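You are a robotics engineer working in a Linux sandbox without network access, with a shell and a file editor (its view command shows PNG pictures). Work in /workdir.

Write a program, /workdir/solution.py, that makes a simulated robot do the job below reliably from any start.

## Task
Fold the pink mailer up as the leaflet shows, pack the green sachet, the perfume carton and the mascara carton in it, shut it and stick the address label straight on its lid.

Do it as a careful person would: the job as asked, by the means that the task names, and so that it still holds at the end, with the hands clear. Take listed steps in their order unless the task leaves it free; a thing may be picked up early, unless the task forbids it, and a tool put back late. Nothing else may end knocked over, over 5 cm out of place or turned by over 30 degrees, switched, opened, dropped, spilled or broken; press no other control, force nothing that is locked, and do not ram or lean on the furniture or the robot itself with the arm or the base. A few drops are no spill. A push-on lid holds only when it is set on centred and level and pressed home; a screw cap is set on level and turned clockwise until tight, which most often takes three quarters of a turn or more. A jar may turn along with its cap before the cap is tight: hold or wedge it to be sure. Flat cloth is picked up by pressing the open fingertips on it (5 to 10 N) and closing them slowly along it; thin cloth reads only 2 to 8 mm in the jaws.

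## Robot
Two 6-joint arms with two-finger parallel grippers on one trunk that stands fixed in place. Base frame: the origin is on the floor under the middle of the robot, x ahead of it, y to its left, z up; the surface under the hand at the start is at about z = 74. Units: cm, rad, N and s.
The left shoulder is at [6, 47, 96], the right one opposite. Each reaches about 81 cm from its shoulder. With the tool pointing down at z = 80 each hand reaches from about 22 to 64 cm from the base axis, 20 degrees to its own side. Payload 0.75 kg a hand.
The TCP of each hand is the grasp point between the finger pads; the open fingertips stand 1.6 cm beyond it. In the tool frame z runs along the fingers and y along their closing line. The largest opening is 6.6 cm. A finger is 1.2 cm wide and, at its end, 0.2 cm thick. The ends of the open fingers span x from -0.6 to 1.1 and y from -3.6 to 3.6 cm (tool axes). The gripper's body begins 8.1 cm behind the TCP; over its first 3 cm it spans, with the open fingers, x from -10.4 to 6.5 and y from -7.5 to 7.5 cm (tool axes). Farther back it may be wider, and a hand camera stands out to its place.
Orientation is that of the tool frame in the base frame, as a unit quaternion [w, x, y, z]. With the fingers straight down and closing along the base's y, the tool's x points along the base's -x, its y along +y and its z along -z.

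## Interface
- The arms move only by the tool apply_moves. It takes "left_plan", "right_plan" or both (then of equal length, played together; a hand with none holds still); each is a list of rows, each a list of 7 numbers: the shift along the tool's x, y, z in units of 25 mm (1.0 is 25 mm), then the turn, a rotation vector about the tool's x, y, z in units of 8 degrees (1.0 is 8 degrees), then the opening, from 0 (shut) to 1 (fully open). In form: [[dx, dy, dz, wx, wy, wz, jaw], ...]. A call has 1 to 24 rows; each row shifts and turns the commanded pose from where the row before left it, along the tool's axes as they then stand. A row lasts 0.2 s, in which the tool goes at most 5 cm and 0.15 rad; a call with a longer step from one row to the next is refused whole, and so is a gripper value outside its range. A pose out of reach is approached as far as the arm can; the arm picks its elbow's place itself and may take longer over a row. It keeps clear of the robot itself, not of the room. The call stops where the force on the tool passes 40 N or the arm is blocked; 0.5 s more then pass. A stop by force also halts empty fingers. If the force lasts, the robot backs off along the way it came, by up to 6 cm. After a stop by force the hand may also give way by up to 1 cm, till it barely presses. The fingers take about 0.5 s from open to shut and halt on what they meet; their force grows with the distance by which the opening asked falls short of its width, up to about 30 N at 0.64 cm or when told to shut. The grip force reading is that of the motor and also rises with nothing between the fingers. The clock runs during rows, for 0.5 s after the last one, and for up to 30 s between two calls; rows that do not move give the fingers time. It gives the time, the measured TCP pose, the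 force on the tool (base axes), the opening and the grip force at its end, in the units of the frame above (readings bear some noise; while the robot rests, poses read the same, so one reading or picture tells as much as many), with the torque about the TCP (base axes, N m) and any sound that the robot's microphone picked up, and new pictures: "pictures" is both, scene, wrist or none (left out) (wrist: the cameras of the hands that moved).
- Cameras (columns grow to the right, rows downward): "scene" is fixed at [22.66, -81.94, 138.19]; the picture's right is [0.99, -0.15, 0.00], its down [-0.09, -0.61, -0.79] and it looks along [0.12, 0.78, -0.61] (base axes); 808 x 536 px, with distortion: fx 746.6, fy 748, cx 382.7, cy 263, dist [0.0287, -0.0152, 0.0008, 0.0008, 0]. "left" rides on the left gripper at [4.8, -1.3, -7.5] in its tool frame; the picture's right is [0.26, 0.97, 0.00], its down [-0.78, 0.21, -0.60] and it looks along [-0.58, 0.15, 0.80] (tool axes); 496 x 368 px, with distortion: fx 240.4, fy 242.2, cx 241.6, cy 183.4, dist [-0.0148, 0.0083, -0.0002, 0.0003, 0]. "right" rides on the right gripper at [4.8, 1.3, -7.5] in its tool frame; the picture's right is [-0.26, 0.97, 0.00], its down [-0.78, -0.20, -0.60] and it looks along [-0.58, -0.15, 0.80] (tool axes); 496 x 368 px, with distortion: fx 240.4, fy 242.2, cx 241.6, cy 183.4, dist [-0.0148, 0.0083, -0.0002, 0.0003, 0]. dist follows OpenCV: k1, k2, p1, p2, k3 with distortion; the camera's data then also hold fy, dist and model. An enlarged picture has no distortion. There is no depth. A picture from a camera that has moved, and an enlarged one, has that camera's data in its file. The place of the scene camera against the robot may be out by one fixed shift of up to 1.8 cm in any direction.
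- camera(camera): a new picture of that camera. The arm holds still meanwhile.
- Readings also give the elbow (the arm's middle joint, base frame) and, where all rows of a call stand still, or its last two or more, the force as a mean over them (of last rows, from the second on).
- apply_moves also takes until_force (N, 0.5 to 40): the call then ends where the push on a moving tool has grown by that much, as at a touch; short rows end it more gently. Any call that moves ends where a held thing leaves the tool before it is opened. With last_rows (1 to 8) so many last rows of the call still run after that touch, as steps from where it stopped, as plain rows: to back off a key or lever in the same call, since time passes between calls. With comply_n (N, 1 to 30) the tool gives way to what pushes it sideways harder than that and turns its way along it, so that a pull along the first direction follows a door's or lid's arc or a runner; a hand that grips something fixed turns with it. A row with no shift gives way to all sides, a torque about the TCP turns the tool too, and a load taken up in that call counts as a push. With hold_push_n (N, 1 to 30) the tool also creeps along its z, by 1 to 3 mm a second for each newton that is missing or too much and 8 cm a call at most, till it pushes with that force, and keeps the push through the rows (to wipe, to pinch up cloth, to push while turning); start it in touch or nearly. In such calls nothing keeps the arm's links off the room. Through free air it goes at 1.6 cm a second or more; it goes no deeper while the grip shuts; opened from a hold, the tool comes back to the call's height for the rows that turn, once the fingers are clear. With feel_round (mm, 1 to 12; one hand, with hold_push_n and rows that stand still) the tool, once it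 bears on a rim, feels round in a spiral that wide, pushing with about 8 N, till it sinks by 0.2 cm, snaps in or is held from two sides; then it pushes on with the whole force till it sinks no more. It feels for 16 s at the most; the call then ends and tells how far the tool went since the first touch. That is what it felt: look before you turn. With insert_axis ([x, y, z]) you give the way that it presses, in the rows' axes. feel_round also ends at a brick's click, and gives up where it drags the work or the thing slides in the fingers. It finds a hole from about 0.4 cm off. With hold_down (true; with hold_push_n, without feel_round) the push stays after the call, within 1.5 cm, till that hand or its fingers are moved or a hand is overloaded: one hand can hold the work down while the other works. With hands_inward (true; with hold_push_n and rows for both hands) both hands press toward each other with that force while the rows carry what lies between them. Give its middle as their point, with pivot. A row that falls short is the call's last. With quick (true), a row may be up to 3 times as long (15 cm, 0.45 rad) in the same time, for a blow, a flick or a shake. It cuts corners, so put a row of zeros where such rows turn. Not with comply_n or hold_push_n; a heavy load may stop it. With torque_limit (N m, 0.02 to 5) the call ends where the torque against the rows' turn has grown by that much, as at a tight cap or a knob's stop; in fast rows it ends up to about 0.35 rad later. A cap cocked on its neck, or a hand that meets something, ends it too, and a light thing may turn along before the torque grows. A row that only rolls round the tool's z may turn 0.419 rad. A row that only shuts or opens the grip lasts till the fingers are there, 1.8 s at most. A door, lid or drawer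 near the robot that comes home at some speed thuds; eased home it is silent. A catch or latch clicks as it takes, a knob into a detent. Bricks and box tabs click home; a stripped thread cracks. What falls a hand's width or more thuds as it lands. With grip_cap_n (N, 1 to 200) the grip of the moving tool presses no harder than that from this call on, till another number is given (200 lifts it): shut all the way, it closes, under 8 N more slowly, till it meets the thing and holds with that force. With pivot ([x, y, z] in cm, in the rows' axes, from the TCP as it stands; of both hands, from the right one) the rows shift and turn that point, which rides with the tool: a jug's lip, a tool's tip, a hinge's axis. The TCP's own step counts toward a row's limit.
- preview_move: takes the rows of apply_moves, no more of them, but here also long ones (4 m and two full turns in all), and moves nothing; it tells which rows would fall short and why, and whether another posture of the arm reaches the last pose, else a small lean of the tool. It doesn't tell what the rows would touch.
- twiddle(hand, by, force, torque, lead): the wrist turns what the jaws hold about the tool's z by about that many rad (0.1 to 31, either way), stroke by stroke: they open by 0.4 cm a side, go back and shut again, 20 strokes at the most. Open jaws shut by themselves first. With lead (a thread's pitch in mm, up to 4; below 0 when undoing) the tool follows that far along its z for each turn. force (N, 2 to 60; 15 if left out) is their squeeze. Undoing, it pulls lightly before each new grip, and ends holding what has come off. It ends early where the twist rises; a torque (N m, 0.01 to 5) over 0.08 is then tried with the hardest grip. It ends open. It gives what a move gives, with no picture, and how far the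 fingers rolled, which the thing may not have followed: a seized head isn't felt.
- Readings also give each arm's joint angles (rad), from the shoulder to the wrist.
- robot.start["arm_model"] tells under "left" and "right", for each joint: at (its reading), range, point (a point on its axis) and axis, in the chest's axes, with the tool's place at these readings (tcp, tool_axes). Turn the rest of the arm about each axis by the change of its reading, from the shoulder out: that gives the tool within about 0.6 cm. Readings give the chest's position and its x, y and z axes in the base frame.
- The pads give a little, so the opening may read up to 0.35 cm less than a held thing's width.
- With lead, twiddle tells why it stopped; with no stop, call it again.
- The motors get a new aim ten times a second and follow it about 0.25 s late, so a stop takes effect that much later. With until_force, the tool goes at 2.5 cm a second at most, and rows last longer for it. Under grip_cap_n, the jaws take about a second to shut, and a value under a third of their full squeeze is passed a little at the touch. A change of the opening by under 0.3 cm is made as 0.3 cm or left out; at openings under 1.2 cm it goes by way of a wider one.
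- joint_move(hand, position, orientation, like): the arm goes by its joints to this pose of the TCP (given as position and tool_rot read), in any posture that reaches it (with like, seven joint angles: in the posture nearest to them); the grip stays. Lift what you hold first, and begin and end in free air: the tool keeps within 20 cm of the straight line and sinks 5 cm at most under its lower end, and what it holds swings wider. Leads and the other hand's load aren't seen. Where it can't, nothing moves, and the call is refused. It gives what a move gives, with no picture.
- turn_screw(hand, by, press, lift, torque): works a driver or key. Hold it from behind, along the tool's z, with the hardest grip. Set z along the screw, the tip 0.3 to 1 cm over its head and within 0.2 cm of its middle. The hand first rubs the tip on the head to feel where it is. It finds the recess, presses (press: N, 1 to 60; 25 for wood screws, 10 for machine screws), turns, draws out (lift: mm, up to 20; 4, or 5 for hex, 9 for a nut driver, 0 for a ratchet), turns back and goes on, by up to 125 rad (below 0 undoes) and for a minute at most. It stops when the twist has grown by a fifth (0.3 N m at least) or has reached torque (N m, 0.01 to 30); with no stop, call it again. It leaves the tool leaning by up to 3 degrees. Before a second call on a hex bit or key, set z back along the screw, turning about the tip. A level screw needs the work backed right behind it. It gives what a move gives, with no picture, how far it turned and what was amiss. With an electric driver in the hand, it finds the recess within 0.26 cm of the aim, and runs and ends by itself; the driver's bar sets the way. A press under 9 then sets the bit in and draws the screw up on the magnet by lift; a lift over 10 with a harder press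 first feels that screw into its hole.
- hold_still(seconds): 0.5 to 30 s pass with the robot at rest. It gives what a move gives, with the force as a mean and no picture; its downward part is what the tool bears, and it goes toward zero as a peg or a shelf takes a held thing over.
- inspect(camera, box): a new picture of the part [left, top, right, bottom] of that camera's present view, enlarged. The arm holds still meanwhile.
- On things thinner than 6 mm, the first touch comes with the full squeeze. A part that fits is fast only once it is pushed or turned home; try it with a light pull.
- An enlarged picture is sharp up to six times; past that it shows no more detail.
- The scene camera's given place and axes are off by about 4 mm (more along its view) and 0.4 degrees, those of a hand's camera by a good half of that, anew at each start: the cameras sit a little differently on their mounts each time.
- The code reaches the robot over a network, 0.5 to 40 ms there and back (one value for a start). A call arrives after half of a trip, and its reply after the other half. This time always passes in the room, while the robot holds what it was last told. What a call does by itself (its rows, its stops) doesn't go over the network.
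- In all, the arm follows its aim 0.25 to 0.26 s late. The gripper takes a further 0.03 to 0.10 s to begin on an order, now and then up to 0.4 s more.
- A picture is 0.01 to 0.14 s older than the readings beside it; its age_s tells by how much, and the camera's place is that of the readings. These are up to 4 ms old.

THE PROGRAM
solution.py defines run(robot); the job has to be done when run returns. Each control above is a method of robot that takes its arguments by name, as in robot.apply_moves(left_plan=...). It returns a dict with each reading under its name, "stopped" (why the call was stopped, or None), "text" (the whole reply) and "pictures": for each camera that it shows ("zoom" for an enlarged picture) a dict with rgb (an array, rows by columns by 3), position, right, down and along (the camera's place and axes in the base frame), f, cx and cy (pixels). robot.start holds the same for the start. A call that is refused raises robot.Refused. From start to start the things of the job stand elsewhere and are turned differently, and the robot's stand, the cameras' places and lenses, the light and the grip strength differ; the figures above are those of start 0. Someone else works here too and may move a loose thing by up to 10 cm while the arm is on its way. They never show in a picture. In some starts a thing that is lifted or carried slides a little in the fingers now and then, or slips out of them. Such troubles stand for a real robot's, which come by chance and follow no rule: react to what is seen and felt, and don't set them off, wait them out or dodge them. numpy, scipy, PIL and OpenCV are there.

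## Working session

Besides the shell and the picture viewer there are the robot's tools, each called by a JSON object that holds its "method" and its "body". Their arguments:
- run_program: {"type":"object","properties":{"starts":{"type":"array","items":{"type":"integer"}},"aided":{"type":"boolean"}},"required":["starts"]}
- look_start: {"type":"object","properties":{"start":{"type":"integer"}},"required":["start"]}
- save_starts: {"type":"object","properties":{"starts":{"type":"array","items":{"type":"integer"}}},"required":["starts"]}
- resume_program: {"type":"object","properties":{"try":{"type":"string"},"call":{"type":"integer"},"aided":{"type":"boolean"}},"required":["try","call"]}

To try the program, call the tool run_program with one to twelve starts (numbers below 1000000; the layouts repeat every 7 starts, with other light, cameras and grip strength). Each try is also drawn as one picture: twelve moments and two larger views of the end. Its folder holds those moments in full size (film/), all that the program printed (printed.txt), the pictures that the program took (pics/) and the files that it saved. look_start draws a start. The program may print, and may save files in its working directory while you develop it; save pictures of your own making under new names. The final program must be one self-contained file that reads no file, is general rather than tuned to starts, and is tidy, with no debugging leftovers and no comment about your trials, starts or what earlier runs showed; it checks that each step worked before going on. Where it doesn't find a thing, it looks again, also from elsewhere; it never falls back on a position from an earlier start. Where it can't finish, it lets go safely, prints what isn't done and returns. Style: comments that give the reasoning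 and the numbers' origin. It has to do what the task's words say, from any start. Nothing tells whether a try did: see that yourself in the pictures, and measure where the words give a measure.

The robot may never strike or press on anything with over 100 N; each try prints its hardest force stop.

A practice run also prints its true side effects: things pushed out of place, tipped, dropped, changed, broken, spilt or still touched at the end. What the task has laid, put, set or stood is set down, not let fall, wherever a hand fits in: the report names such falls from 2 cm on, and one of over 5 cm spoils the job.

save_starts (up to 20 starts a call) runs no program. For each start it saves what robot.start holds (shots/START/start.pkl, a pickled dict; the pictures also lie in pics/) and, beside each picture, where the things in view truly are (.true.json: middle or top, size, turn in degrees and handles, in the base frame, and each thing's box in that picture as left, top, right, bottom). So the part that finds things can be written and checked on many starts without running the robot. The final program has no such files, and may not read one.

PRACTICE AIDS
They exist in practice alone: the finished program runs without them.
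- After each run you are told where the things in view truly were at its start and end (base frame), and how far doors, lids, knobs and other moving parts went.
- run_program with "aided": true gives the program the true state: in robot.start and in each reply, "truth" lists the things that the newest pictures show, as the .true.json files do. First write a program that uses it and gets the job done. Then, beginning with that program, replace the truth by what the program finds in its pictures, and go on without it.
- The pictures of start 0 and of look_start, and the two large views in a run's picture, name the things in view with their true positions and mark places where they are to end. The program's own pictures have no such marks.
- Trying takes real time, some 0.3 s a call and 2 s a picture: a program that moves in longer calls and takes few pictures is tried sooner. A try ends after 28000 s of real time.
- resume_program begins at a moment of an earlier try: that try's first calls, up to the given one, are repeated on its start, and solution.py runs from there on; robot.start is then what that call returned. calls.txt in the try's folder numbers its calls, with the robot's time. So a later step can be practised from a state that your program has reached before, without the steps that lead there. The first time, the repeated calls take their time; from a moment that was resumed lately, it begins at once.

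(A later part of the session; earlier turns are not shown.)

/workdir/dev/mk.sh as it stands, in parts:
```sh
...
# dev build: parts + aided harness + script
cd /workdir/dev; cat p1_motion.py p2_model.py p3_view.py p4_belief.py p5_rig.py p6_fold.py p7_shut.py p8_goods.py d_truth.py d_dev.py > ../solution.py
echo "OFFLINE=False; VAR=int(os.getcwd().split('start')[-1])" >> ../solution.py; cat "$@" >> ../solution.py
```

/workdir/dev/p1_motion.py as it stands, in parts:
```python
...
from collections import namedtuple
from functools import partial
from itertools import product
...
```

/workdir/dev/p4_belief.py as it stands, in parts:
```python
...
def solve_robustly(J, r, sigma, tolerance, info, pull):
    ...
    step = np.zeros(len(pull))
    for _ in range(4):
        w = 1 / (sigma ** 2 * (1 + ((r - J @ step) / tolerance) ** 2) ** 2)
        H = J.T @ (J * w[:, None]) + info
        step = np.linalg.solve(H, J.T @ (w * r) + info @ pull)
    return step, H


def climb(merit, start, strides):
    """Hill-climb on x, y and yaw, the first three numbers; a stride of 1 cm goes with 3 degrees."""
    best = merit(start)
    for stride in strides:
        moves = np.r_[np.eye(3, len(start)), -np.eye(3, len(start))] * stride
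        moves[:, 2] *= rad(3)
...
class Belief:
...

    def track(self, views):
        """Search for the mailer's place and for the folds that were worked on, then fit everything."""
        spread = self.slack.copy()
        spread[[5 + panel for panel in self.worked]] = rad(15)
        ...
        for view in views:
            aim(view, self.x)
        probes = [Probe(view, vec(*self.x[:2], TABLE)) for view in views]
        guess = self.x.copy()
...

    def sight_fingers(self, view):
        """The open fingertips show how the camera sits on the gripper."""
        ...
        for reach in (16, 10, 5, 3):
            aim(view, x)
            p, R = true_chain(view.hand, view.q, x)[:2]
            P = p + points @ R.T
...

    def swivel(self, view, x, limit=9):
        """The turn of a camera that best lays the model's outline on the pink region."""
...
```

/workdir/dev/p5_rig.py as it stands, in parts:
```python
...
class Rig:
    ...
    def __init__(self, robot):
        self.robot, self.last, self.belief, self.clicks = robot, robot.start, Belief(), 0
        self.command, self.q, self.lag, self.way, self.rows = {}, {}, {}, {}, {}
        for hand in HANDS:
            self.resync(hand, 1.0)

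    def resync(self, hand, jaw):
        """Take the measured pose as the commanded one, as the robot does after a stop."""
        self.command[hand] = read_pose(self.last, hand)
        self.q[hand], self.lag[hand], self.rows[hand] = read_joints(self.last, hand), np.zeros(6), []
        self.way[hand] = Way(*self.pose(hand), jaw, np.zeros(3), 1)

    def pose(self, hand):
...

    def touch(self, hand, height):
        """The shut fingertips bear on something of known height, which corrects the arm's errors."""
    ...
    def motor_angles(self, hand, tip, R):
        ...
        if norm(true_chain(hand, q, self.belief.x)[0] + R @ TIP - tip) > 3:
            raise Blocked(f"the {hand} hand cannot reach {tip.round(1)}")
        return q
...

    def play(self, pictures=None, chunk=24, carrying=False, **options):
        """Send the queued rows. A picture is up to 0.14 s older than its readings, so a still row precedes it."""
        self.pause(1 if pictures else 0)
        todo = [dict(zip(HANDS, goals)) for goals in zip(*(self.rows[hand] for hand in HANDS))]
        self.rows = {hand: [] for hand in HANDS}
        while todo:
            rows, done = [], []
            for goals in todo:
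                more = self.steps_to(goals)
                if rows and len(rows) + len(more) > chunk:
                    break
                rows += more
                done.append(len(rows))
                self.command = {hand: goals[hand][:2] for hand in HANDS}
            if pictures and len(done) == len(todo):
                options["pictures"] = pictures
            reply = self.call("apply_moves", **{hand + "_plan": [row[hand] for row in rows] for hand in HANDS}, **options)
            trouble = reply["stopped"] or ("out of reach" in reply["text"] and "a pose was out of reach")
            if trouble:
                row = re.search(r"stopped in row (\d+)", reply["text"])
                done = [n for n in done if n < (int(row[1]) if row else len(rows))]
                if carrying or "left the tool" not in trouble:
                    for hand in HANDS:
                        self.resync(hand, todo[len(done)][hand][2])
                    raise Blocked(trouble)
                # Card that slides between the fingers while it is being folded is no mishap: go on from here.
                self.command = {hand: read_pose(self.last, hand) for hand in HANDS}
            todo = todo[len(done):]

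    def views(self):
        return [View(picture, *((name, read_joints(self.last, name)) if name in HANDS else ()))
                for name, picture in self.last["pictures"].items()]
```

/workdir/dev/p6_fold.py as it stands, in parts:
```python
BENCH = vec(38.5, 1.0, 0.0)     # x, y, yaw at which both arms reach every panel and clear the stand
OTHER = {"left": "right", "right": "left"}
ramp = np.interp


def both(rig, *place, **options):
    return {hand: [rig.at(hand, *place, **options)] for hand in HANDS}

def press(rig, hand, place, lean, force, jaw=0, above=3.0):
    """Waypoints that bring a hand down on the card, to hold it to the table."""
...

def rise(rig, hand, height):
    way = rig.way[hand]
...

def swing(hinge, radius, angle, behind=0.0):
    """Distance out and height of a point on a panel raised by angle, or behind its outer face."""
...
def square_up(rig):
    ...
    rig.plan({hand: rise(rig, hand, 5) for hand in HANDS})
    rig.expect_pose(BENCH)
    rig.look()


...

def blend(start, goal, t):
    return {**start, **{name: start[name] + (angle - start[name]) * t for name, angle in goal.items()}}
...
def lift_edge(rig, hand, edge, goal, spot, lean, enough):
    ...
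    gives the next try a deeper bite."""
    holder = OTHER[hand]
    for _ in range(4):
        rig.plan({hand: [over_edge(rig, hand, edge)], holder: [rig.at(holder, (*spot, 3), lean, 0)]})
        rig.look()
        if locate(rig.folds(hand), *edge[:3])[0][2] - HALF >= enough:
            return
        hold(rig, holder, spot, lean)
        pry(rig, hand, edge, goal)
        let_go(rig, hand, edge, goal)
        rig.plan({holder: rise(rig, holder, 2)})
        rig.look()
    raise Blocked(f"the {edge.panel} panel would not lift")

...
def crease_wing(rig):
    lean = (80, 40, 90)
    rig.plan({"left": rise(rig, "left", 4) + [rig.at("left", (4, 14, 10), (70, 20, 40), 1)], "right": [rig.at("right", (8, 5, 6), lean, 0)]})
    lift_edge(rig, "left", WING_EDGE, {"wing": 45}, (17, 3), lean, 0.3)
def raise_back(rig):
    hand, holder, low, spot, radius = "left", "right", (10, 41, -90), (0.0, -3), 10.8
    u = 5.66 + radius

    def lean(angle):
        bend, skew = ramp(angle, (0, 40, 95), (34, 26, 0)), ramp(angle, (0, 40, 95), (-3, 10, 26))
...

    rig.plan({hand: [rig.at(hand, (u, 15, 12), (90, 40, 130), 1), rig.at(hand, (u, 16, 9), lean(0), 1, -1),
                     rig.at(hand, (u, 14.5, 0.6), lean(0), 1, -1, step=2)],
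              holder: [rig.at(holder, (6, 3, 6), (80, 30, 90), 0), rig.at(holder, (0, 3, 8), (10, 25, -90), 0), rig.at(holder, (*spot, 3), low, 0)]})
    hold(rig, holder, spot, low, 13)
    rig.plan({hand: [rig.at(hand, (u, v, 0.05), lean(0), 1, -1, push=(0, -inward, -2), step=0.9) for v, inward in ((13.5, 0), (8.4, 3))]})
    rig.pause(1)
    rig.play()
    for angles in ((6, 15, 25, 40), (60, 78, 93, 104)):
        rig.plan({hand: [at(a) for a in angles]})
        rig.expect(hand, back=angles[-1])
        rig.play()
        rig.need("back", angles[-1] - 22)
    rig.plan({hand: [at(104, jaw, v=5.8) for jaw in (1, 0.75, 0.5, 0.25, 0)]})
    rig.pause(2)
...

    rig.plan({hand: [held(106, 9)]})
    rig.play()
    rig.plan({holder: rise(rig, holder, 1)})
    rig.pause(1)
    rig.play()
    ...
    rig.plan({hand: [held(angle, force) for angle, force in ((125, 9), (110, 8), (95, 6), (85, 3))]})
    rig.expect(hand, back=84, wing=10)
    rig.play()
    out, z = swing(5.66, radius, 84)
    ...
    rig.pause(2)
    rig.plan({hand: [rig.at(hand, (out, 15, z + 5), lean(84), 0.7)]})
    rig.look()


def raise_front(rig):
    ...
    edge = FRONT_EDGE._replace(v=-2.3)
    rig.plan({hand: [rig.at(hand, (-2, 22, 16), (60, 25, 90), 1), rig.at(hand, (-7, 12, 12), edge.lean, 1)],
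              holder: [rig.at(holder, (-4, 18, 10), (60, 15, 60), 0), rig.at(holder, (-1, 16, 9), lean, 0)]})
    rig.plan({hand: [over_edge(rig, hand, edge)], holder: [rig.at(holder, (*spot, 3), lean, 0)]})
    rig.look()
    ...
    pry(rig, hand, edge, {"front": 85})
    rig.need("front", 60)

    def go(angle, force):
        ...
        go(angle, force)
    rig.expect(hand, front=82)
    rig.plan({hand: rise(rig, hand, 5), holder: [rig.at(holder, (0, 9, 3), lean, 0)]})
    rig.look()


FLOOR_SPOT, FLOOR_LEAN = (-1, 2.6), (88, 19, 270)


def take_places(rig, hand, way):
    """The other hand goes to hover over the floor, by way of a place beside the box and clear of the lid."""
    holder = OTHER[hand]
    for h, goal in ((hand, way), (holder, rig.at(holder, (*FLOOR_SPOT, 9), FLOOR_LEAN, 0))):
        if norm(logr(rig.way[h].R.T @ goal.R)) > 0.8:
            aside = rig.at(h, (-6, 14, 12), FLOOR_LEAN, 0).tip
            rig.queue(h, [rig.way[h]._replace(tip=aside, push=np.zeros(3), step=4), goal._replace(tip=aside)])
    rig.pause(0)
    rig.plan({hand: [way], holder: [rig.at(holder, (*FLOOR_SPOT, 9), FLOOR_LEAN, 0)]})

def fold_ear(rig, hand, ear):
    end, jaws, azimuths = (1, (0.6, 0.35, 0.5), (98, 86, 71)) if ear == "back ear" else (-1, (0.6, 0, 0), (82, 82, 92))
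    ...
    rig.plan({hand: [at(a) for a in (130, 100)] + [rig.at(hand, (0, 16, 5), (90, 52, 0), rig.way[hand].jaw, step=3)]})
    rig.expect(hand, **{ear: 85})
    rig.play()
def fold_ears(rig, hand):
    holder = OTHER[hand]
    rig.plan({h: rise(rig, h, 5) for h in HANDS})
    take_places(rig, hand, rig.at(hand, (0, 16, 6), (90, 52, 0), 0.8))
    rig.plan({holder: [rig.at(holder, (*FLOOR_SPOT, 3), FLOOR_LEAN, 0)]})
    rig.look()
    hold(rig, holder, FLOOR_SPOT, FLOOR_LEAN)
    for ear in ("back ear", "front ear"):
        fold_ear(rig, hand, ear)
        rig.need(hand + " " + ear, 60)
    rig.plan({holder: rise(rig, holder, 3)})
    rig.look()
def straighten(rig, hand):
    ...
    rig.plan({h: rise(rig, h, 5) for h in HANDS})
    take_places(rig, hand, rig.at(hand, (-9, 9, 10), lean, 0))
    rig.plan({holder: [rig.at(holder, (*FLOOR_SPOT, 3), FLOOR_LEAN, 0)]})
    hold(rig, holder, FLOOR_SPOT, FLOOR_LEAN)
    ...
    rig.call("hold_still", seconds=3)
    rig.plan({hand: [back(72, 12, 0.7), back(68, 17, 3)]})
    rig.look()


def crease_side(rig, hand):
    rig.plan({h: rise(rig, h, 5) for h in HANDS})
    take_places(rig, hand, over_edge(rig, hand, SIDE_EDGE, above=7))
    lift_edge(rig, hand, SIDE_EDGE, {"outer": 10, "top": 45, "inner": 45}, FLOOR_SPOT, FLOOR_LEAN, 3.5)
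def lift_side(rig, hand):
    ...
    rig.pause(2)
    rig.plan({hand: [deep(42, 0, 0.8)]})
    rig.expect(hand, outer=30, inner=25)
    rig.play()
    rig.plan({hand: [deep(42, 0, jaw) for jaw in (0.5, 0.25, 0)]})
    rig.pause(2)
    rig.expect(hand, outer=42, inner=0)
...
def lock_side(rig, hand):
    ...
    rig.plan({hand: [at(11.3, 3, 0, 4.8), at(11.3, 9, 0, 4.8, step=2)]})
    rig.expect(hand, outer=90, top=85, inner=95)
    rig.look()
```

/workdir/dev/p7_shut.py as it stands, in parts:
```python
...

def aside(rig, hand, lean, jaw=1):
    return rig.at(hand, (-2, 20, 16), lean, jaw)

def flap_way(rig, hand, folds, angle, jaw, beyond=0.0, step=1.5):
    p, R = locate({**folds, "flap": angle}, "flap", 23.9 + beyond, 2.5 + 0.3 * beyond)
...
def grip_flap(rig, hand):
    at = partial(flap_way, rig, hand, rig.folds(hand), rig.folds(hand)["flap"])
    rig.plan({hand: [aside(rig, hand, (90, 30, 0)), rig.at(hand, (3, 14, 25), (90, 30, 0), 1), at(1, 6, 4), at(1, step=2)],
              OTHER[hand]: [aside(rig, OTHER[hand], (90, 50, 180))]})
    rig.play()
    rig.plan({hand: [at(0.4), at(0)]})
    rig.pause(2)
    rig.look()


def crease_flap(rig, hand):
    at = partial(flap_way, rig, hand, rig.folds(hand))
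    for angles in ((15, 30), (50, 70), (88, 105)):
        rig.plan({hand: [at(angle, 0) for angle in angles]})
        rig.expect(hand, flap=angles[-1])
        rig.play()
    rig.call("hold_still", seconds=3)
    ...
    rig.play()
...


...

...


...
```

```bash
cd /workdir/dev; python - <<'EOF'
s=open('p5_rig.py').read()
s=s.replace('''        self.command, self.q, self.lag, self.way, self.rows = {}, {}, {}, {}, {}
        for hand in HANDS:
            self.resync(hand, 1.0)

    def resync(self, hand, jaw):
        """Take the measured pose as the commanded one, as the robot does after a stop."""
        self.command[hand] = read_pose(self.last, hand)
        self.q[hand], self.lag[hand], self.rows[hand] = read_joints(self.last, hand), np.zeros(6), []
        self.way[hand] = Way(*self.pose(hand), jaw, np.zeros(3), 1)
''','''        self.white = {name: table_colour(picture) for name, picture in robot.start["pictures"].items()}
        self.fingers, self.empty_grip = True, 0.0       # both are the left hand's, measured by calibrate()
        self.command = {hand: read_pose(self.last, hand) for hand in HANDS}
        self.jaw = dict.fromkeys(HANDS, 1.0)
        self.q, self.lag, self.way, self.rows = {}, {}, {}, {}
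        self.drop_plans()

    def drop_plans(self):
        """Forget what is queued; the next waypoints start from where the hands are."""
        for hand in HANDS:
            self.q[hand], self.lag[hand], self.rows[hand] = read_joints(self.last, hand), np.zeros(6), []
            self.way[hand] = Way(*self.pose(hand), self.jaw[hand], np.zeros(3), 1)
''')
a=s.index('    def touch'); b=s.index('    def at(')
s=s[:a]+'''    def width(self, hand):
        return self.last[hand + "_grip_width"]

    def expect(self, hand, **folds):
        for name, angle in folds.items():
            self.belief.expect(panel_index(hand, name.replace("_", " ")), rad(angle))

    def settle(self, hand, **folds):
        for name, angle in folds.items():
            self.belief.settle(panel_index(hand, name.replace("_", " ")), rad(angle))

    def expect_pose(self, pose):
        self.belief.x[:3] = pose

'''+s[b:]
s=s.replace('''            raise Blocked(f"the {hand} hand cannot reach''','''            self.drop_plans()
            raise Blocked(f"the {hand} hand cannot reach''')
a=s.index('    def play(')
s=s[:a]+'''    def play(self, pictures=None, chunk=24, carrying=False, **options):
        """Send the queued rows. A picture is up to 0.14 s older than its readings, so a still row precedes it."""
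        self.pause(1 if pictures else 0)
        todo = [dict(zip(HANDS, goals)) for goals in zip(*(self.rows[hand] for hand in HANDS))]
        self.rows, slides = {hand: [] for hand in HANDS}, 0
        while todo:
            rows, done, before = [], [], self.command
            for goals in todo:
                more = self.steps_to(goals)
                if rows and len(rows) + len(more) > chunk:
                    break
                rows += more
                done.append(len(rows))
                self.command = {hand: goals[hand][:2] for hand in HANDS}
            if pictures and len(done) == len(todo):
                options["pictures"] = pictures
            try:
                reply = self.call("apply_moves", **{hand + "_plan": [row[hand] for row in rows] for hand in HANDS}, **options)
            except self.robot.Refused as refusal:
                self.command = before
                self.drop_plans()
                raise Blocked(str(refusal))
            trouble = reply["stopped"] or ("out of reach" in reply["text"] and "a pose was out of reach")
            stop = re.search(r"stopped in row (\\d+)", reply["text"])
            last = min(int(stop[1]), len(rows)) if stop else len(rows)
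            self.jaw = {hand: rows[max(last - 1, 0)][hand][6] for hand in HANDS}
            if trouble:
                # After a stop the robot takes the measured poses as the commanded ones.
                self.command = {hand: read_pose(self.last, hand) for hand in HANDS}
                done, slides = [n for n in done if n < last], slides + 1
                # Card that slides between the fingers while it is being folded is no mishap: go on from here.
                if carrying or "left the tool" not in trouble or slides > 4:
                    self.drop_plans()
                    raise Blocked(trouble)
            todo = todo[len(done):]

    def views(self):
        """The newest pictures by camera, each aimed as the estimate has it."""
        views = {name: View(picture, self.white[name], *((name, read_joints(self.last, name)) if name in HANDS else ()))
                 for name, picture in self.last["pictures"].items()}
        for view in views.values():
            aim(view, self.belief.x)
        return views

    def glance(self, **options):
        """Finish the queued moves and take pictures."""
        self.play("both", **options)
        return self.views()

    def look(self, **options):
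        """Finish the queued moves and bring the estimate of the mailer up to date."""
        self.belief.track(list(self.glance(**options).values()))
'''
open('p5_rig.py','w').write(s)

s=open('p4_belief.py').read()
s=s.replace('''    def track(self, views):
        """Search for the mailer's place and for the folds that were worked on, then fit everything."""
''','''    def settle(self, panel, angle):
        """A fold is locked at this angle by its neighbours."""
        self.worked.pop(panel, None)
        self.x[5 + panel], self.slack[5 + panel] = angle, rad(0.7)

    def track(self, views):
        """Search for the mailer's place and for the folds that were worked on, then fit everything."""
        back = INDEX["back"]
        if self.slack[5 + back] > rad(1):       # while it is loose, any touch swings the tall lid by centimetres
            self.expect(back, self.x[5 + back])
''')
open('p4_belief.py','w').write(s)

s=open('p6_fold.py').read()
a=s.index('def both('); b=s.index('def press(')
s=s[:a]+s[b:]
s=s.replace('''    rig.expect_pose(BENCH)
    rig.look()
''','''    rig.expect_pose(BENCH)
''')
s=s.replace('''    rig.play()
    rig.touch(hand, 2 * HALF)
''','')
s=s.replace('''    for _ in range(4):
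        rig.plan({hand: [over_edge(rig, hand, edge)], holder: [rig.at(holder, (*spot, 3), lean, 0)]})
        rig.look()
        if locate(rig.folds(hand), *edge[:3])[0][2] - HALF >= enough:
            return
        hold(rig, holder, spot, lean)
        pry(rig, hand, edge, goal)
        let_go(rig, hand, edge, goal)
        rig.plan({holder: rise(rig, holder, 2)})
        rig.look()
    raise Blocked(f"the {edge.panel} panel would not lift")
''','''    for attempt in range(6):
        rig.plan({hand: [over_edge(rig, hand, edge)], holder: [rig.at(holder, (*spot, 3), lean, 0)]})
        rig.look()
        if locate(rig.folds(hand), *edge[:3])[0][2] - HALF >= enough + (0 if attempt else 0.5):
            return
        hold(rig, holder, spot, lean)
        pry(rig, hand, edge, goal)
        let_go(rig, hand, edge, goal)
        rig.plan({holder: rise(rig, holder, 2)})
    raise Blocked(f"the {edge.panel} panel would not lift")
''')
s=s.replace('''"left": rise(rig, "left", 4) + [rig.at("left", (4, 14, 10), (70, 20, 40), 1)]''','''"left": [rig.at("left", (4, 14, 10), (70, 20, 40), 1)]''')
# back wall
s=s.replace('''    u = 5.66 + radius

    def lean''','''    u, start = 5.66 + radius, rig.folds(hand)["back"]

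    def lean''')
s=s.replace('''    rig.plan({hand: [rig.at(hand, (u, 15, 12), (90, 40, 130), 1), rig.at(hand, (u, 16, 9), lean(0), 1, -1),
                     rig.at(hand, (u, 14.5, 0.6), lean(0), 1, -1, step=2)],
              holder: [rig.at(holder, (6, 3, 6), (80, 30, 90), 0), rig.at(holder, (0, 3, 8), (10, 25, -90), 0), rig.at(holder, (*spot, 3), low, 0)]})
    hold(rig, holder, spot, low, 13)
    rig.plan({hand: [rig.at(hand, (u, v, 0.05), lean(0), 1, -1, push=(0, -inward, -2), step=0.9) for v, inward in ((13.5, 0), (8.4, 3))]})
    rig.pause(1)
    rig.play()
    for angles in ((6, 15, 25, 40), (60, 78, 93, 104)):
        rig.plan({hand: [at(a) for a in angles]})
        rig.expect(hand, back=angles[-1])
        rig.play()
        rig.need("back", angles[-1] - 22)
''','''    rig.plan({hand: [rig.at(hand, (u, 16, 12), (90, 40, 130), 1), rig.at(hand, (u, 17, 9), lean(0), 1, -1)],
              holder: [rig.at(holder, (2, 9, 9), (60, 25, -30), 0), rig.at(holder, (0, 3, 8), (10, 25, -90), 0), rig.at(holder, (*spot, 3), low, 0)]})
    rig.look()
    if start < 15:
        rig.plan({hand: [rig.at(hand, (u, 14.5, 0.6), lean(0), 1, -1, step=2)]})
        way_in = [rig.at(hand, (u, v, 0.05), lean(0), 1, -1, push=(0, -inward, -2), step=0.9) for v, inward in ((13.5, 0), (8.4, 3))]
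    else:
        way_in = [at(start - 10, v=17, step=3), at(start - 10)]
    hold(rig, holder, spot, low, 13)
    rig.plan({hand: way_in})
    rig.pause(1)
    rig.play()
    rig.plan({hand: [at(angle) for angle in (6, 15, 25, 40, 60, 78, 93, 104) if angle > start - 10]})
    rig.expect(hand, back=104, wing=10)
    rig.play()
''')
s=s.replace('''    rig.plan({hand: [held(106, 9)]})
    rig.play()
''','''    rig.plan({hand: [held(106, 9)]})
    rig.play()
    check_pinch(rig, hand, 1, "the lid")
''')
s=s.replace('''    rig.expect(hand, back=84, wing=10)
    rig.play()''','''    rig.expect(hand, back=82, back_ear=-10)
    rig.expect(holder, back_ear=-10)
    rig.play()''')
s=s.replace('''    rig.plan({hand: [rig.at(hand, (out, 15, z + 5), lean(84), 0.7)]})
    rig.look()
''','''    rig.plan({hand: [rig.at(hand, (out, 17, z + 5), lean(84), 0.7)]})
''')
s=s.replace('''def blend(''','''def check_pinch(rig, hand, layers, what):
    """Shut jaws read 0.2 cm on one layer of card and 0.6 cm on two."""
    if rig.width(hand) < 0.3 * layers - 0.2:
        raise Blocked(f"the {hand} hand missed {what}")


def blend(''')
s=s.replace('''    rig.plan({hand: [rig.at(hand, (-2, 22, 16), (60, 25, 90), 1), rig.at(hand, (-7, 12, 12), edge.lean, 1)],
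              holder: [rig.at(holder, (-4, 18, 10), (60, 15, 60), 0), rig.at(holder, (-1, 16, 9), lean, 0)]})
''','''    rig.plan({hand: [rig.at(hand, (-7, 12, 12), edge.lean, 1)], holder: [rig.at(holder, (-1, 16, 9), lean, 0)]})
''')
s=s.replace('''    rig.need("front", 60)
''','')
s=s.replace('''    rig.expect(hand, front=82)
    rig.plan({hand: rise(rig, hand, 5), holder: [rig.at(holder, (0, 9, 3), lean, 0)]})
    rig.look()
''','''    for side in HANDS:
        rig.expect(side, front=84, front_ear=-12)
    rig.plan({hand: rise(rig, hand, 5), holder: [rig.at(holder, (0, 9, 3), lean, 0)]})
''')
a=s.index('def take_places'); b=s.index('def fold_ear(')
s=s[:a]+'''def take_places(rig, hand, way):
    """From the parked hands: this one turns beside the box and goes to its way, the other hovers over the floor."""
    holder = OTHER[hand]
    rig.plan({hand: [way._replace(tip=rig.at(hand, (-4, 19, 13), FLOOR_LEAN, 0).tip), way],
              holder: [rig.at(holder, place, FLOOR_LEAN, 0) for place in ((-3, 14, 12), (*FLOOR_SPOT, 9), (*FLOOR_SPOT, 3))]})


'''+s[b:]
s=s.replace('''    holder = OTHER[hand]
    rig.plan({h: rise(rig, h, 5) for h in HANDS})
    take_places(rig, hand, rig.at(hand, (0, 16, 6), (90, 52, 0), 0.8))
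    rig.plan({holder: [rig.at(holder, (*FLOOR_SPOT, 3), FLOOR_LEAN, 0)]})
    rig.look()
    hold(rig, holder, FLOOR_SPOT, FLOOR_LEAN)
    for ear in ("back ear", "front ear"):
        fold_ear(rig, hand, ear)
        rig.need(hand + " " + ear, 60)
    rig.plan({holder: rise(rig, holder, 3)})
    rig.look()
''','''    take_places(rig, hand, rig.at(hand, (0, 16, 6), (90, 52, 0), 0.8))
    rig.look()
    hold(rig, OTHER[hand], FLOOR_SPOT, FLOOR_LEAN)
    for ear in ("back ear", "front ear"):
        if rig.folds(hand)[ear] < EAR_IN:
            fold_ear(rig, hand, ear)
    rig.expect(hand, front=76, back=69)
''')
s=s.replace("FLOOR_SPOT, FLOOR_LEAN = (-1, 2.6), (88, 19, 270)\n","FLOOR_SPOT, FLOOR_LEAN = (-1, 2.6), (88, 19, 270)\nEAR_IN = 75\n")
s=s.replace("rig.expect(hand, **{ear: 85})","rig.expect(hand, **{ear: 90})")
s=s.replace('''    rig.plan({h: rise(rig, h, 5) for h in HANDS})
    take_places(rig, hand, rig.at(hand, (-9, 9, 10), lean, 0))
    rig.plan({holder: [rig.at(holder, (*FLOOR_SPOT, 3), FLOOR_LEAN, 0)]})
''','''    take_places(rig, hand, rig.at(hand, (-9, 9, 10), lean, 0))
''').replace('rig.play("both")','rig.play()')
s=s.replace('''    rig.plan({hand: [back(72, 12, 0.7), back(68, 17, 3)]})
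    rig.look()
''','''    rig.plan({hand: [back(72, 12, 0.7), back(68, 17, 3)]})
    rig.expect(hand, front=86, back=82)
''')
s=s.replace('''    rig.plan({h: rise(rig, h, 5) for h in HANDS})
    take_places(rig, hand, over_edge''','''    take_places(rig, hand, over_edge''')
s=s.replace('''    rig.pause(2)
    rig.play()
    rig.plan({hand: [at(outer, inner, 0)''','''    rig.pause(2)
    rig.play()
    check_pinch(rig, hand, 1, "the inner wall")
    rig.plan({hand: [at(outer, inner, 0)''')
s=s.replace('''    rig.plan({hand: [deep(42, 0, 0.8)]})
    rig.expect(hand, outer=30, inner=25)
    rig.play()
    rig.plan({hand: [deep(42, 0, jaw) for jaw in (0.5, 0.25, 0)]})
''','''    rig.expect(hand, outer=30, top=0, inner=20)
    rig.look()
    rig.plan({hand: [deep(42, 0, jaw) for jaw in (0.8, 0.5, 0.25, 0)]})
''')
s=s.replace('''    rig.expect(hand, outer=90, top=85, inner=95)
    rig.look()
''','''    rig.expect(hand, outer=90, top=82, inner=97)
''')
s+='''

def fold_side(rig, hand):
    """Take a side wall on from wherever it has got to."""
    holder, folds = OTHER[hand], rig.folds(hand)
    if folds["outer"] > 75:
        rig.plan({hand: [side_way(rig, hand, v, z, 0, 4.8, step=step) for v, z, step in ((18, 13, 4), (11.3, 9, 3), (11.3, 3, 1.5))]})
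    else:
        if folds["top"] < 30:
            crease_side(rig, hand)
            lift_side(rig, hand)
            if rig.folds(hand)["top"] < 30:
                raise Blocked("the top of the side wall did not crease")
        else:
            take_places(rig, hand, side_way(rig, hand, 20, 10, 30, 0, step=3))
            hold(rig, holder, FLOOR_SPOT, FLOOR_LEAN)
        raise_side(rig, hand)
        roll_side(rig, hand)
    lock_side(rig, hand)
'''
open('p6_fold.py','w').write(s)

s=open('p7_shut.py').read()
a=s.index('def aside'); b=s.index('def flap_way')
s=s[:a]+s[b:]
s=s.replace('''    rig.plan({hand: [aside(rig, hand, (90, 30, 0)), rig.at(hand, (3, 14, 25), (90, 30, 0), 1), at(1, 6, 4), at(1, step=2)],
              OTHER[hand]: [aside(rig, OTHER[hand], (90, 50, 180))]})''','''    rig.plan({hand: [rig.at(hand, (3, 15, 24), (90, 30, 0), 1), at(1, 6, 4), at(1, step=2)],
              OTHER[hand]: [rig.at(OTHER[hand], (-2, 20, 16), (90, 50, 180), 1)]})''')
s=s.replace('''    rig.pause(2)
    rig.look()


def crease_flap''','''    rig.pause(2)
    rig.look()
    check_pinch(rig, hand, 1, "the tuck flap")


def crease_flap''')
s=s.replace('''    at = partial(flap_way, rig, hand, rig.folds(hand))
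    for angles in ((15, 30), (50, 70), (88, 105)):
        rig.plan({hand: [at(angle, 0) for angle in angles]})
        rig.expect(hand, flap=angles[-1])
        rig.play()
''','''    at = partial(flap_way, rig, hand, rig.folds(hand))
    rig.plan({hand: [at(angle, 0) for angle in (15, 30, 50, 70, 88, 105) if angle > rig.folds(hand)["flap"]]})
    rig.expect(hand, flap=105)
    rig.play(chunk=7)
''')
s=s.replace('''    for angles in ((start, 25), (45, 65), (90, 110), (130, 150)):
        rig.plan({hand: [at(angle, ramp(angle, (100, 150), (6.2, 4)), force=2) for angle in angles]})
        rig.expect(hand, wing=angles[-1])
        rig.play()
''','''    angles = [start] + [angle for angle in (25, 45, 65, 90, 110, 130, 150) if angle > start]
    rig.plan({hand: [at(angle, ramp(angle, (100, 150), (6.2, 4)), force=2) for angle in angles]})
    rig.expect(hand, wing=150)
    rig.play(chunk=4)
''')
s=s.replace('''    rig.expect(hand, wing=170)
    rig.look()
''','''    rig.expect(hand, wing=172)
    rig.look()
    check_pinch(rig, hand, 2, "the lid's wing")
''')
s=s.replace('''    for angles in ((12, 24), (40, 56)):
        rig.plan({hand: [held(hand, angle) for angle in angles] for hand in HANDS})
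        rig.expect("left", lid=angles[-1])
        rig.play()
''','''    rig.plan({hand: [held(hand, angle) for angle in (12, 24, 40, 56) if angle > folds["lid"]] for hand in HANDS})
    rig.expect("left", lid=56)
    rig.play(chunk=5)
''')
s=s.replace('''        rig.belief.x[:3] = start + (SHUTTING_PLACE - start) * t
''','''        rig.expect_pose(start + (SHUTTING_PLACE - start) * t)
''').replace('''    rig.expect_pose(SHUTTING_PLACE)
''','')
s=s.replace('''step=2)] for hand in HANDS})
    rig.look()

''','''step=2)] for hand in HANDS})
    for hand in HANDS:
        rig.expect(hand, lid=27, wing=103)


def crease_top(rig):
    grip_flap(rig, "left")
    squeeze_wing(rig, "right")
    crease_flap(rig, "left")
    squeeze_wing(rig, "left")
    crease_lid(rig)

''')
s=s.replace('[rig.at(other, (3, 17, 18), (90, 45, 180), 0), rig.at(other, (3, 17, 18), (90, 45, 0), 0), stop','[rig.at(other, (3, 19, 17), (90, 45, 0), 0), stop')
s=s.replace('[rig.at(hand, (2, 14, 22), (90, 30, 90), 1)]','[rig.at(hand, (-2, 14, 22), (90, 20, 0), 1)]')
s=s.replace('''    rig.play("both")
''','').replace('''other: [stop(2), stop(2, v=12)]})
    rig.look()
''','''other: [stop(2), stop(2, v=12)]})
''')
s=s.replace('"flap", 22.8 + 3.4, 0, HALF)','"flap", 22.8 + 3.4, -1, HALF)').replace('"lid", 22.8 - 3, 0, HALF)','"lid", 22.8 - 3, -1, HALF)')
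open('p7_shut.py','w').write(s)
EOF
cat > p5b_park.py <<'EOF'


class Unfinished(Exception):
    """A step of the job could not be done."""


OTHER = {"left": "right", "right": "left"}
ramp = np.interp
# Place and lean from which each hand's camera sees the whole box, clear of the open lid and of the goods;
# the second pair looks from further forward, for what the first does not show.
OUTLOOKS = (((-2, 23, 17), (90, 8, 0)), ((-7, 18, 19), (70, 0, 0)))


def rise(rig, hand, height):
    """Waypoints that let a push off gently and then lift the hand."""
    way = rig.way[hand]
    return [way._replace(tip=way.tip + UP * z, push=np.zeros(3), step=step) for z, step in ((1, 1), (height, 3))]


def park(rig, place=OUTLOOKS[0][0], lean=OUTLOOKS[0][1]):
    """Lift both hands over the walls, take them out to their sides before they turn, and look."""
    origin, axes = rig.frame()
    for hand in HANDS:
        u, v, z = (rig.way[hand].tip - origin) @ axes * (1, SIDE[hand], 1)
        if z < 9 or rig.way[hand].push.any():
            rig.queue(hand, rise(rig, hand, max(10 - z, 1)))
        if v < 17:
            clear = rig.at(hand, (u + 0.5 * (place[0] - u) * (u < 5), 17, max(z, 13)), lean, 1)
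            rig.queue(hand, [rig.way[hand]._replace(tip=clear.tip, step=4)])
        rig.queue(hand, [rig.at(hand, place, lean, 1)])
    rig.look()


def back_off(rig):
    """After a stop: ease the grips and draw the fingers back along their own length."""
    for hand in HANDS:
        way = rig.way[hand]._replace(jaw=min(1, (rig.width(hand) + 2) / (2 * HALF_OPEN)), push=np.zeros(3))
        rig.queue(hand, [way, way, way, way._replace(tip=way.tip - 5 * way.R[:, 2] + UP, step=1.5)])
    rig.play(grip_cap_n=200)


def withdraw(rig, blocked=False):
    """Park and look, also after a stop. A fold that was worked on and does not show calls for a second outlook."""
    for _ in range(3):
        try:
            if blocked:
                back_off(rig)
            park(rig)
            if rig.belief.unseen():
                park(rig, *OUTLOOKS[1])
            return
        except Blocked as stop:
            print("stopped while withdrawing:", stop)
            blocked = True
    raise Unfinished("the hands could not be taken clear")


def achieve(rig, goal, done, *steps, tries=3):
    """Do the steps, each from the parked hands, until done() confirms the goal in a fresh look."""
    for _ in range(tries):
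        if done():
            return
        try:
            for step in steps:
                step(rig)
                withdraw(rig)
        except Blocked as stop:
            print(f"trouble with {goal}: {stop}")
            withdraw(rig, blocked=True)
    if not done():
        raise Unfinished(goal)


def calibrate(rig):
    """Find the flat blank. Its known outline, seen in several postures, gives the errors of arms and cameras."""
    belief, views = rig.belief, rig.views()
    for hand in HANDS:
        belief.sight_fingers(views[hand])
    for spread in (14, 26, None):
        views = list(views.values())
        for view in views:
            aim(view, belief.x)
        area, belief.x[:3] = best_match(views, [view.evidence for view in views], 2 * HALF, [(outline, 1) for outline in OUTLINE])
        if area > 500:      # half of the blank's area, seen by one camera
            break
        if spread is None:
            raise Unfinished("finding the mailer")
        rig.plan({hand: [rig.at(hand, (38, spread, 24), (90, 0, 0), 1, frame=(TABLE * UP, np.eye(3)))] for hand in HANDS})
        views = rig.glance()
    # The hands' cameras start out up to 9 degrees from where they are read, so they are turned onto the blank first.
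    turns = [belief.swivel(view, 9 if view.hand else 2) for view in views]
    belief.x, belief.cov = belief.fit(views, None, turns, (1.5, 1.2, 1, 0.8, 0.6, 0.4, 0.3, 0.2, 0.2))
    for place, lean in (((4, 13, 16), (90, 15, 90)), ((4, 12, 14), (90, 60, 170)), ((2, 14, 15), (90, 8, 0))):
        rig.plan({hand: [rig.at(hand, place, lean, 1, frame=(rig.frame()[0], np.eye(3)))] for hand in HANDS})
        views = rig.glance()
        rig.fingers &= views["left"].robot > 0
        views = list(views.values())
        belief.x, belief.cov = belief.fit(views, None, [belief.swivel(view, 4) for view in views])
    rig.fingers = cv2.dilate(rig.fingers.astype(np.uint8), np.ones((9, 9), np.uint8)) > 0
    rig.plan({"left": [rig.way["left"]._replace(jaw=0)]})
    rig.pause(4)
    rig.play()
    rig.empty_grip = rig.last["left_gripper_force"]
EOF
python - <<'EOF'
s=open('/workdir/dev/p6_fold.py').read()
s=s.replace('''OTHER = {"left": "right", "right": "left"}
ramp = np.interp
''','')
a=s.index('def rise('); b=s.index('def swing(')
s=s[:a]+s[b:]
open('/workdir/dev/p6_fold.py','w').write(s)
s=open('/workdir/dev/p4_belief.py').read()
s=s.replace('def swivel(self, view, x, limit=9):','def swivel(self, view, limit):').replace('''        aim(view, x)
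        P, _, n = rims_seen(view, x[BOX], *placed(x[BOX]))[1:4]''','''        aim(view, self.x)
        P, _, n = rims_seen(view, self.x[BOX], *placed(self.x[BOX]))[1:4]''')
s=s.replace('''    def sight_fingers''','''    def unseen(self):
        """Whether a fold that was worked on has not shown yet. A side wall's narrow top seldom does, nor need it."""
        return any(not NAMES[panel].endswith(("top", "inner")) for panel in self.worked)

    def sight_fingers''')
open('/workdir/dev/p4_belief.py','w').write(s)
EOF
cat > p8_goods.py <<'EOF'


def search(rig, hand, find, what):
    """Look down on the table on this hand's side from several places, until find(views) gives something."""
    for x, y, z in ((38, 42, 22), (46, 45, 24), (31, 45, 24), (38, 28, 26), (40, 56, 24)):
        rig.plan({hand: [rig.at(hand, (x, y, z), (90, -12, 0), 1, frame=(TABLE * UP, np.eye(3)))]})
        found = find(rig.glance())
        if found is not None:
            return found
    raise Blocked(f"the {what} is not to be seen")


SACHET_HEIGHT, SACHET_BITE = 8.0, 1.5
CARTON_TILT = 13
GOODS_GRIP = 14     # N: firm for a few grams, and gentle on a thin carton


def bite_of(size):
    return SACHET_BITE if size[2] > 2 else max(size[2] - 0.45, 0.4)


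def pick_up(rig, good):
    """Pinch a good across its width from above and lift it; gives its shape.

    Someone may move it meanwhile, so it is seen again from every height, last with the fingers beside it."""
    def find(views):
        return locate_good([views["right"], views["scene"]], good)

    def at(up, gap, step):
        lean = (90, 0, 0) if sight.size[2] > 2 else (-90, CARTON_TILT, 180)
        return rig.at("right", (0, 0, up), lean, min(gap / (2 * HALF_OPEN), 1), step=step, frame=(sight.top, rz(sight.yaw)))

    sight, stage = search(rig, "right", find, good.name), 0
    for _ in range(10):
        goal = (at(8, 6.6, 4), at(1.2, 6.6, 2), at(-bite_of(sight.size), sight.size[0] + 3, 0.8))[stage]
        rig.plan({"right": [goal]})
        before, sight = sight, find(rig.glance())
        if sight is None and stage == 0:
            raise Blocked(f"lost sight of the {good.name}")
        sight = sight or before
        still = norm(sight.top - before.top) < 0.7 and abs(np.sin(sight.yaw - before.yaw)) < 0.2
        arrived = rig.pose("right")[0][2] < goal.tip[2] + 0.6
        if stage == 2 and still and arrived:
            break
        if stage == 2:
            rig.plan({"right": rise(rig, "right", 3)})
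        stage = 2 if stage == 1 and still else 1
    else:
        raise Blocked(f"could not get the fingers round the {good.name}")
    rig.plan({"right": [goal._replace(jaw=0)]})
    rig.pause(5)
    rig.play(grip_cap_n=GOODS_GRIP)
    # The pads give by up to 0.35 cm, and the sachet's sealed rim is 0.3 cm thick.
    if not max(sight.size[0] - 0.6, 0.1) < rig.width("right") < sight.size[0] + 0.5:
        raise Blocked(f"the {good.name} is not squarely in the fingers")
    rig.plan({"right": [goal._replace(tip=vec(*goal.tip[:2], z), jaw=0, step=step) for z, step in ((goal.tip[2] + 2.5, 1), (TABLE + 15, 2.5))]})
    rig.play(carrying=True)
    return sight.size


def lay_sachet(rig):
    foot = vec(-0.7, -6.6, 2 * HALF)

    def at(angle, tilt, width, up=0.0, back=0.0, step=1.0):
        """The lower finger bears the sachet's upper end, which has sunk by this angle."""
        lean = tool(88, tilt, 270)
        end = foot + rx(-rad(angle)) @ vec(0, 0.3, SACHET_HEIGHT) + vec(0, back, up + 0.3 * np.sin(rad(angle)))
        tip = end + ramp(angle, (40, 75), (SACHET_BITE, 1.2)) * lean[:, 2]
        return rig.at("right", tip, lean, width / (2 * HALF_OPEN), -1, step=step)

    def held(tilt, *place):
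        return at(tilt, tilt, 0.6, *place)._replace(jaw=0)

    rig.plan({"right": [held(10, 8.5, 19, 3.5)]})
    rig.look(carrying=True)
    rig.plan({"right": [held(10, 8.5, 8, 3.5), held(20, 8.5, 2.5, 3), held(33, 2, 0.5, 2), held(33)]})
    rig.pause(1)
    rig.play(carrying=True)
    rig.plan({"right": [at(36, 33, 2.4)]})
    rig.pause(2)
    rig.plan({"right": [at(50, 28, 4), at(62, 22, 5), at(70, 17, 5.5), at(76, 15, 5.5), at(76, 15, 5.5, -0.2, 1.9, 0.4)]})
    rig.pause(2)
    rig.play(grip_cap_n=200)
    rig.plan({"right": [at(76, 10, 4.5, 2, 1.2), at(76, 10, 4.5, 10, 1.2, 2.5)]})


def lay_flat(rig, size, v, azimuth, under):
    def at(up, gap=0.0, down=0.0, step=1.0, out=0.0):
        place = 0.4 - 0.1 * out, v + out, 2 * HALF + under + size[2] - bite_of(size) + up
        return rig.at("right", place, (azimuth, CARTON_TILT, 180), min(gap / (2 * HALF_OPEN), 1), push=(0, 0, -down), step=step)

    rig.plan({"right": [at(10, step=3.5, out=15)]})
    rig.look(carrying=True)
    rig.plan({"right": [at(8.5, step=3.5), at(1.5, step=2), at(0, down=2, step=0.6)]})
    rig.pause(1)
    rig.play(carrying=True)
    rig.plan({"right": [at(0, size[0] + 0.9)]})
    rig.pause(2)
    rig.plan({"right": [at(2, size[0] + 0.9), at(11, size[0] + 0.9, step=3)]})
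    rig.play(grip_cap_n=200)


BERTHS = {SACHET.name: (-2, 0, 0), PERFUME.name: (3.1, 0, 0), MASCARA.name: (-3, 30, 0.6)}


def pack(rig, good):
    size = pick_up(rig, good)
    for _ in range(2):
        try:
            return lay_sachet(rig) if size[2] > 2 else lay_flat(rig, size, *BERTHS[good.name])
        except Blocked:
            if rig.jaw["right"] > 0 or rig.width("right") < 0.1:
                raise
            rig.plan({"right": rise(rig, "right", max(TABLE + 15 - rig.way["right"].tip[2], 1))})
            rig.play(carrying=True)
    rig.plan({"right": [rig.at("right", (0, 17, z), (90, 0, 0), 0, step=step) for z, step in ((15, 3), (0.6, 1))]})
    rig.play(until_force=6)
    raise Blocked(f"the {good.name} would not go in and was set down beside the box")


def is_packed(rig, good):
    """Whether the hand's camera, from over the box, sees a good patch of the good's colour on its floor."""
    for place, lean in (((-0.5, 3, 14), (90, -12, 0)), ((-1.5, 0, 14), (20, 13, 180))):
        rig.plan({"right": [rig.at("right", (-2, 16, 15), lean, 1), rig.at("right", place, lean, 1)]})
        view = rig.glance()["right"]
        origin, axes = rig.frame()
        floor = origin + np.array(list(product(np.arange(-5, 5.1, 0.25), np.arange(-7.5, 7.6, 0.25), [1.2]))) @ axes.T
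        pixel = view.project(floor)[0]
        seen = (view.sample(pixel[None], good_evidence(view, good).astype(np.float32))[0] > 0.5) & view.inside(pixel)
        if seen.sum() * 0.25 ** 2 > 3:
            return True
    return False


def pack_good(rig, good):
    for _ in range(4):
        try:
            pack(rig, good)
        except Blocked as stop:
            print(f"trouble with the {good.name}: {stop}")
            withdraw(rig, blocked=True)
        packed = is_packed(rig, good)
        withdraw(rig)
        if packed:
            return
    raise Unfinished(f"packing the {good.name}")


LABEL_BITE = 1.3
LABEL_PLACE = (0.1, -1.8)


def label_lean(slope):
    return ry(rad(slope)) @ tool(54, 90, 90)


def holds_label(rig):
    """Paper reads as no opening at all, but it raises the motor's force by a third over that of empty jaws."""
    return rig.last["left_gripper_force"] > 1.14 * rig.empty_grip


def take_label(rig):
    def find(views):
        return locate_label(views["left"], rig.fingers)

    x, y, yaw = search(rig, "left", find, "address label")
    rig.plan({"left": [rig.at("left", (1, 3, FEEDER_TOP + 10), (90, -8, 0), 1, frame=(vec(x, y, TABLE), rz(yaw)))]})
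    closer = find(rig.glance())
    x, y, yaw = (x, y, yaw) if closer is None else closer
    frame = vec(x, y, TABLE) - rz(yaw)[:, 0] * LABEL_LENGTH / 2, rz(yaw)

    def at(along, up, slope, width, step=1.5):
        return rig.at("left", (along, 0, FEEDER_TOP + up), label_lean(slope), width / (2 * HALF_OPEN), step=step, frame=frame)

    rig.plan({"left": [at(-0.5, 8, 42, 5, 4), at(-0.5, 0.1, 42, 5, 2)]})
    rig.play()
    rig.plan({"left": [at(LABEL_BITE, 0.1, 42, 5)]})
    rig.play()
    rig.plan({"left": [at(LABEL_BITE, 0.4, 42, width) for width in (3.5, 2, 1, 0)]})
    rig.pause(3)
    rig.play()
    if not holds_label(rig):
        raise Blocked("the fingers missed the label")
    rig.plan({"left": [at(along, up, slope, 0, 1) for along, up, slope in ((2, 2, 45), (3.5, 4.5, 50), (5, 7.5, 55), (5, 11, 45))]})
    rig.play(carrying=True)
    if not holds_label(rig):
        raise Blocked("the label stayed on the feeder")


def stick_label(rig):
    u, v = LABEL_PLACE
    far = u + LABEL_LENGTH / 2

    def held(ahead, up, width=0.0, back=0.0, step=1.0):
        lean = label_lean(45)
        return rig.at("left", vec(far - ahead, v, LID_TOP + up) - back * lean[:, 2], lean, width / (2 * HALF_OPEN), step=step)

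    def dab(strip, across, up, force=0.0, step=1.5):
        place = far - (strip + 0.5) * LABEL_LENGTH / 3, across - v, LID_TOP + up
        return rig.at("right", place, (100, 35, 90), 0, push=(0, 0, -force), step=step)

    take_label(rig)
    rig.plan({"left": [held(4.7, 11, step=3), held(4.7, 8.5, step=2)]})
    rig.look(carrying=True)
    rig.plan({"left": [held(4.7, 6.8), held(4.7, 5.4), held(5.7, 4), held(6.4, 2.5)], "right": [dab(-0.1, 14, 8, step=4)]})
    rig.play()
    rig.plan({"right": [dab(-0.1, 3, 6, step=4), dab(-0.1, 0, 1.5), dab(-0.1, 0, 0, 7, 0.5)]})
    rig.pause(2)
    rig.play()
    rig.plan({"left": [held(6.4, 2.7, 1.4)]})
    rig.pause(3)
    rig.plan({"left": [held(ahead, up, 1.4, step=0.6) for ahead, up in ((7.8, 2.3), (9.5, 2), (11.5, 2.4))]})
    rig.play(chunk=4)
    rig.plan({"left": [held(10, 4, 1.4, 12, 3)]})
    for strip, across in product((0, 1, 2), (-1.7, 1.7)):
        rig.plan({"right": rise(rig, "right", 1.2)[:1] + [dab(strip, across, 1.2, step=2), dab(strip, across, 0, 7, 0.6)]})
        rig.pause(2)
    rig.plan({"right": [dab(2, 1.7, 2), dab(2, 3, 9, step=3)]})
    rig.play()


def label_on_lid(rig):
    """The label's u, v and turn on the lid as the parked hands' cameras see it, or None."""
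    views = [view for view in rig.views().values() if view.hand]
    maps = [(np.where(view.pink, -1, 1) * (view.tone.max(2) > 0.5)).astype(np.float32) for view in views]
    origin, axes = rig.frame()
    start = vec(*(origin + axes @ (*LABEL_PLACE, 0))[:2], rig.belief.x[2])
    share, pose = fit_label(views, maps, LID_TOP, rectangle(-5, 5, 5), start)
    return vec(*((vec(*pose[:2], TABLE) - origin) @ axes)[:2], deg(pose[2] - start[2])) if share > 0.3 else None
EOF
cat > p9_job.py <<'EOF'


def fold_at_least(rig, hand, **least):
    folds = rig.folds(hand)
    return all(folds[name.replace("_", " ")] >= angle for name, angle in least.items())


def place_blank(rig):
    calibrate(rig)
    withdraw(rig)
    achieve(rig, "squaring the blank up", lambda: norm((rig.belief.x[:3] - BENCH) * (1, 1, 20)) < 1, square_up, tries=5)


def raise_walls(rig):
    achieve(rig, "creasing the front wall", partial(fold_at_least, rig, "left", front=2.5), crease_front)
    achieve(rig, "the back wall", partial(fold_at_least, rig, "left", back=60), crease_wing, raise_back)
    achieve(rig, "the front wall", partial(fold_at_least, rig, "left", front=60), raise_front)


def tuck_ears(rig):
    for hand in HANDS:
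        done = partial(fold_at_least, rig, hand, front_ear=EAR_IN, back_ear=EAR_IN)
        achieve(rig, f"the {hand} ears", done, partial(fold_ears, hand=hand))
    achieve(rig, "setting the walls upright", partial(fold_at_least, rig, "left", front=81, back=78), partial(straighten, hand="right"))


def lock_wall(rig, hand):
    clicks = rig.clicks
    achieve(rig, f"the {hand} side wall", lambda: rig.clicks >= clicks + 2 and fold_at_least(rig, hand, outer=82),
            partial(fold_side, hand=hand), tries=5)
    rig.settle(hand, outer=89.6, top=82, inner=97.3, front_ear=89.5, back_ear=89.5)


def shut(rig):
    def creased():
        return all(fold_at_least(rig, hand, wing=85, flap=40, lid=12) for hand in HANDS)

    achieve(rig, "creasing the lid, its wings and its flap", creased, crease_top)
    achieve(rig, "shutting the lid", partial(fold_at_least, rig, "left", lid=82), partial(shut_lid, hand="left"))


def label(rig):
    achieve(rig, "sticking the label", lambda: label_on_lid(rig) is not None, stick_label)
    print("the label lies at u, v = %.1f, %.1f cm on the lid, turned by %.0f degrees" % tuple(label_on_lid(rig)))


JOB = [("square the blank up", place_blank), ("raise the front and back walls", raise_walls), ("fold the ears in", tuck_ears),
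       *((f"lock the {hand} side wall", partial(lock_wall, hand=hand)) for hand in ("right", "left")),
       *((f"pack the {good.name}", partial(pack_good, good=good)) for good in (SACHET, PERFUME, MASCARA)),
       ("shut the mailer", shut), ("stick the label on", label)]


def run(robot):
    rig = Rig(robot)
    for number, (name, step) in enumerate(JOB):
        try:
            step(rig)
        except (Unfinished, Blocked) as trouble:
            print("gave up on", trouble)
            print("not done:", "; ".join(name for name, _ in JOB[number:]))
            if isinstance(trouble, Blocked):
                with suppress(Unfinished):
                    withdraw(rig, blocked=True)
            return
        print("done:", name)
EOF
sed -i 's/^from functools import partial/from contextlib import suppress\nfrom functools import partial/' p1_motion.py
```

```text
(no output)
```

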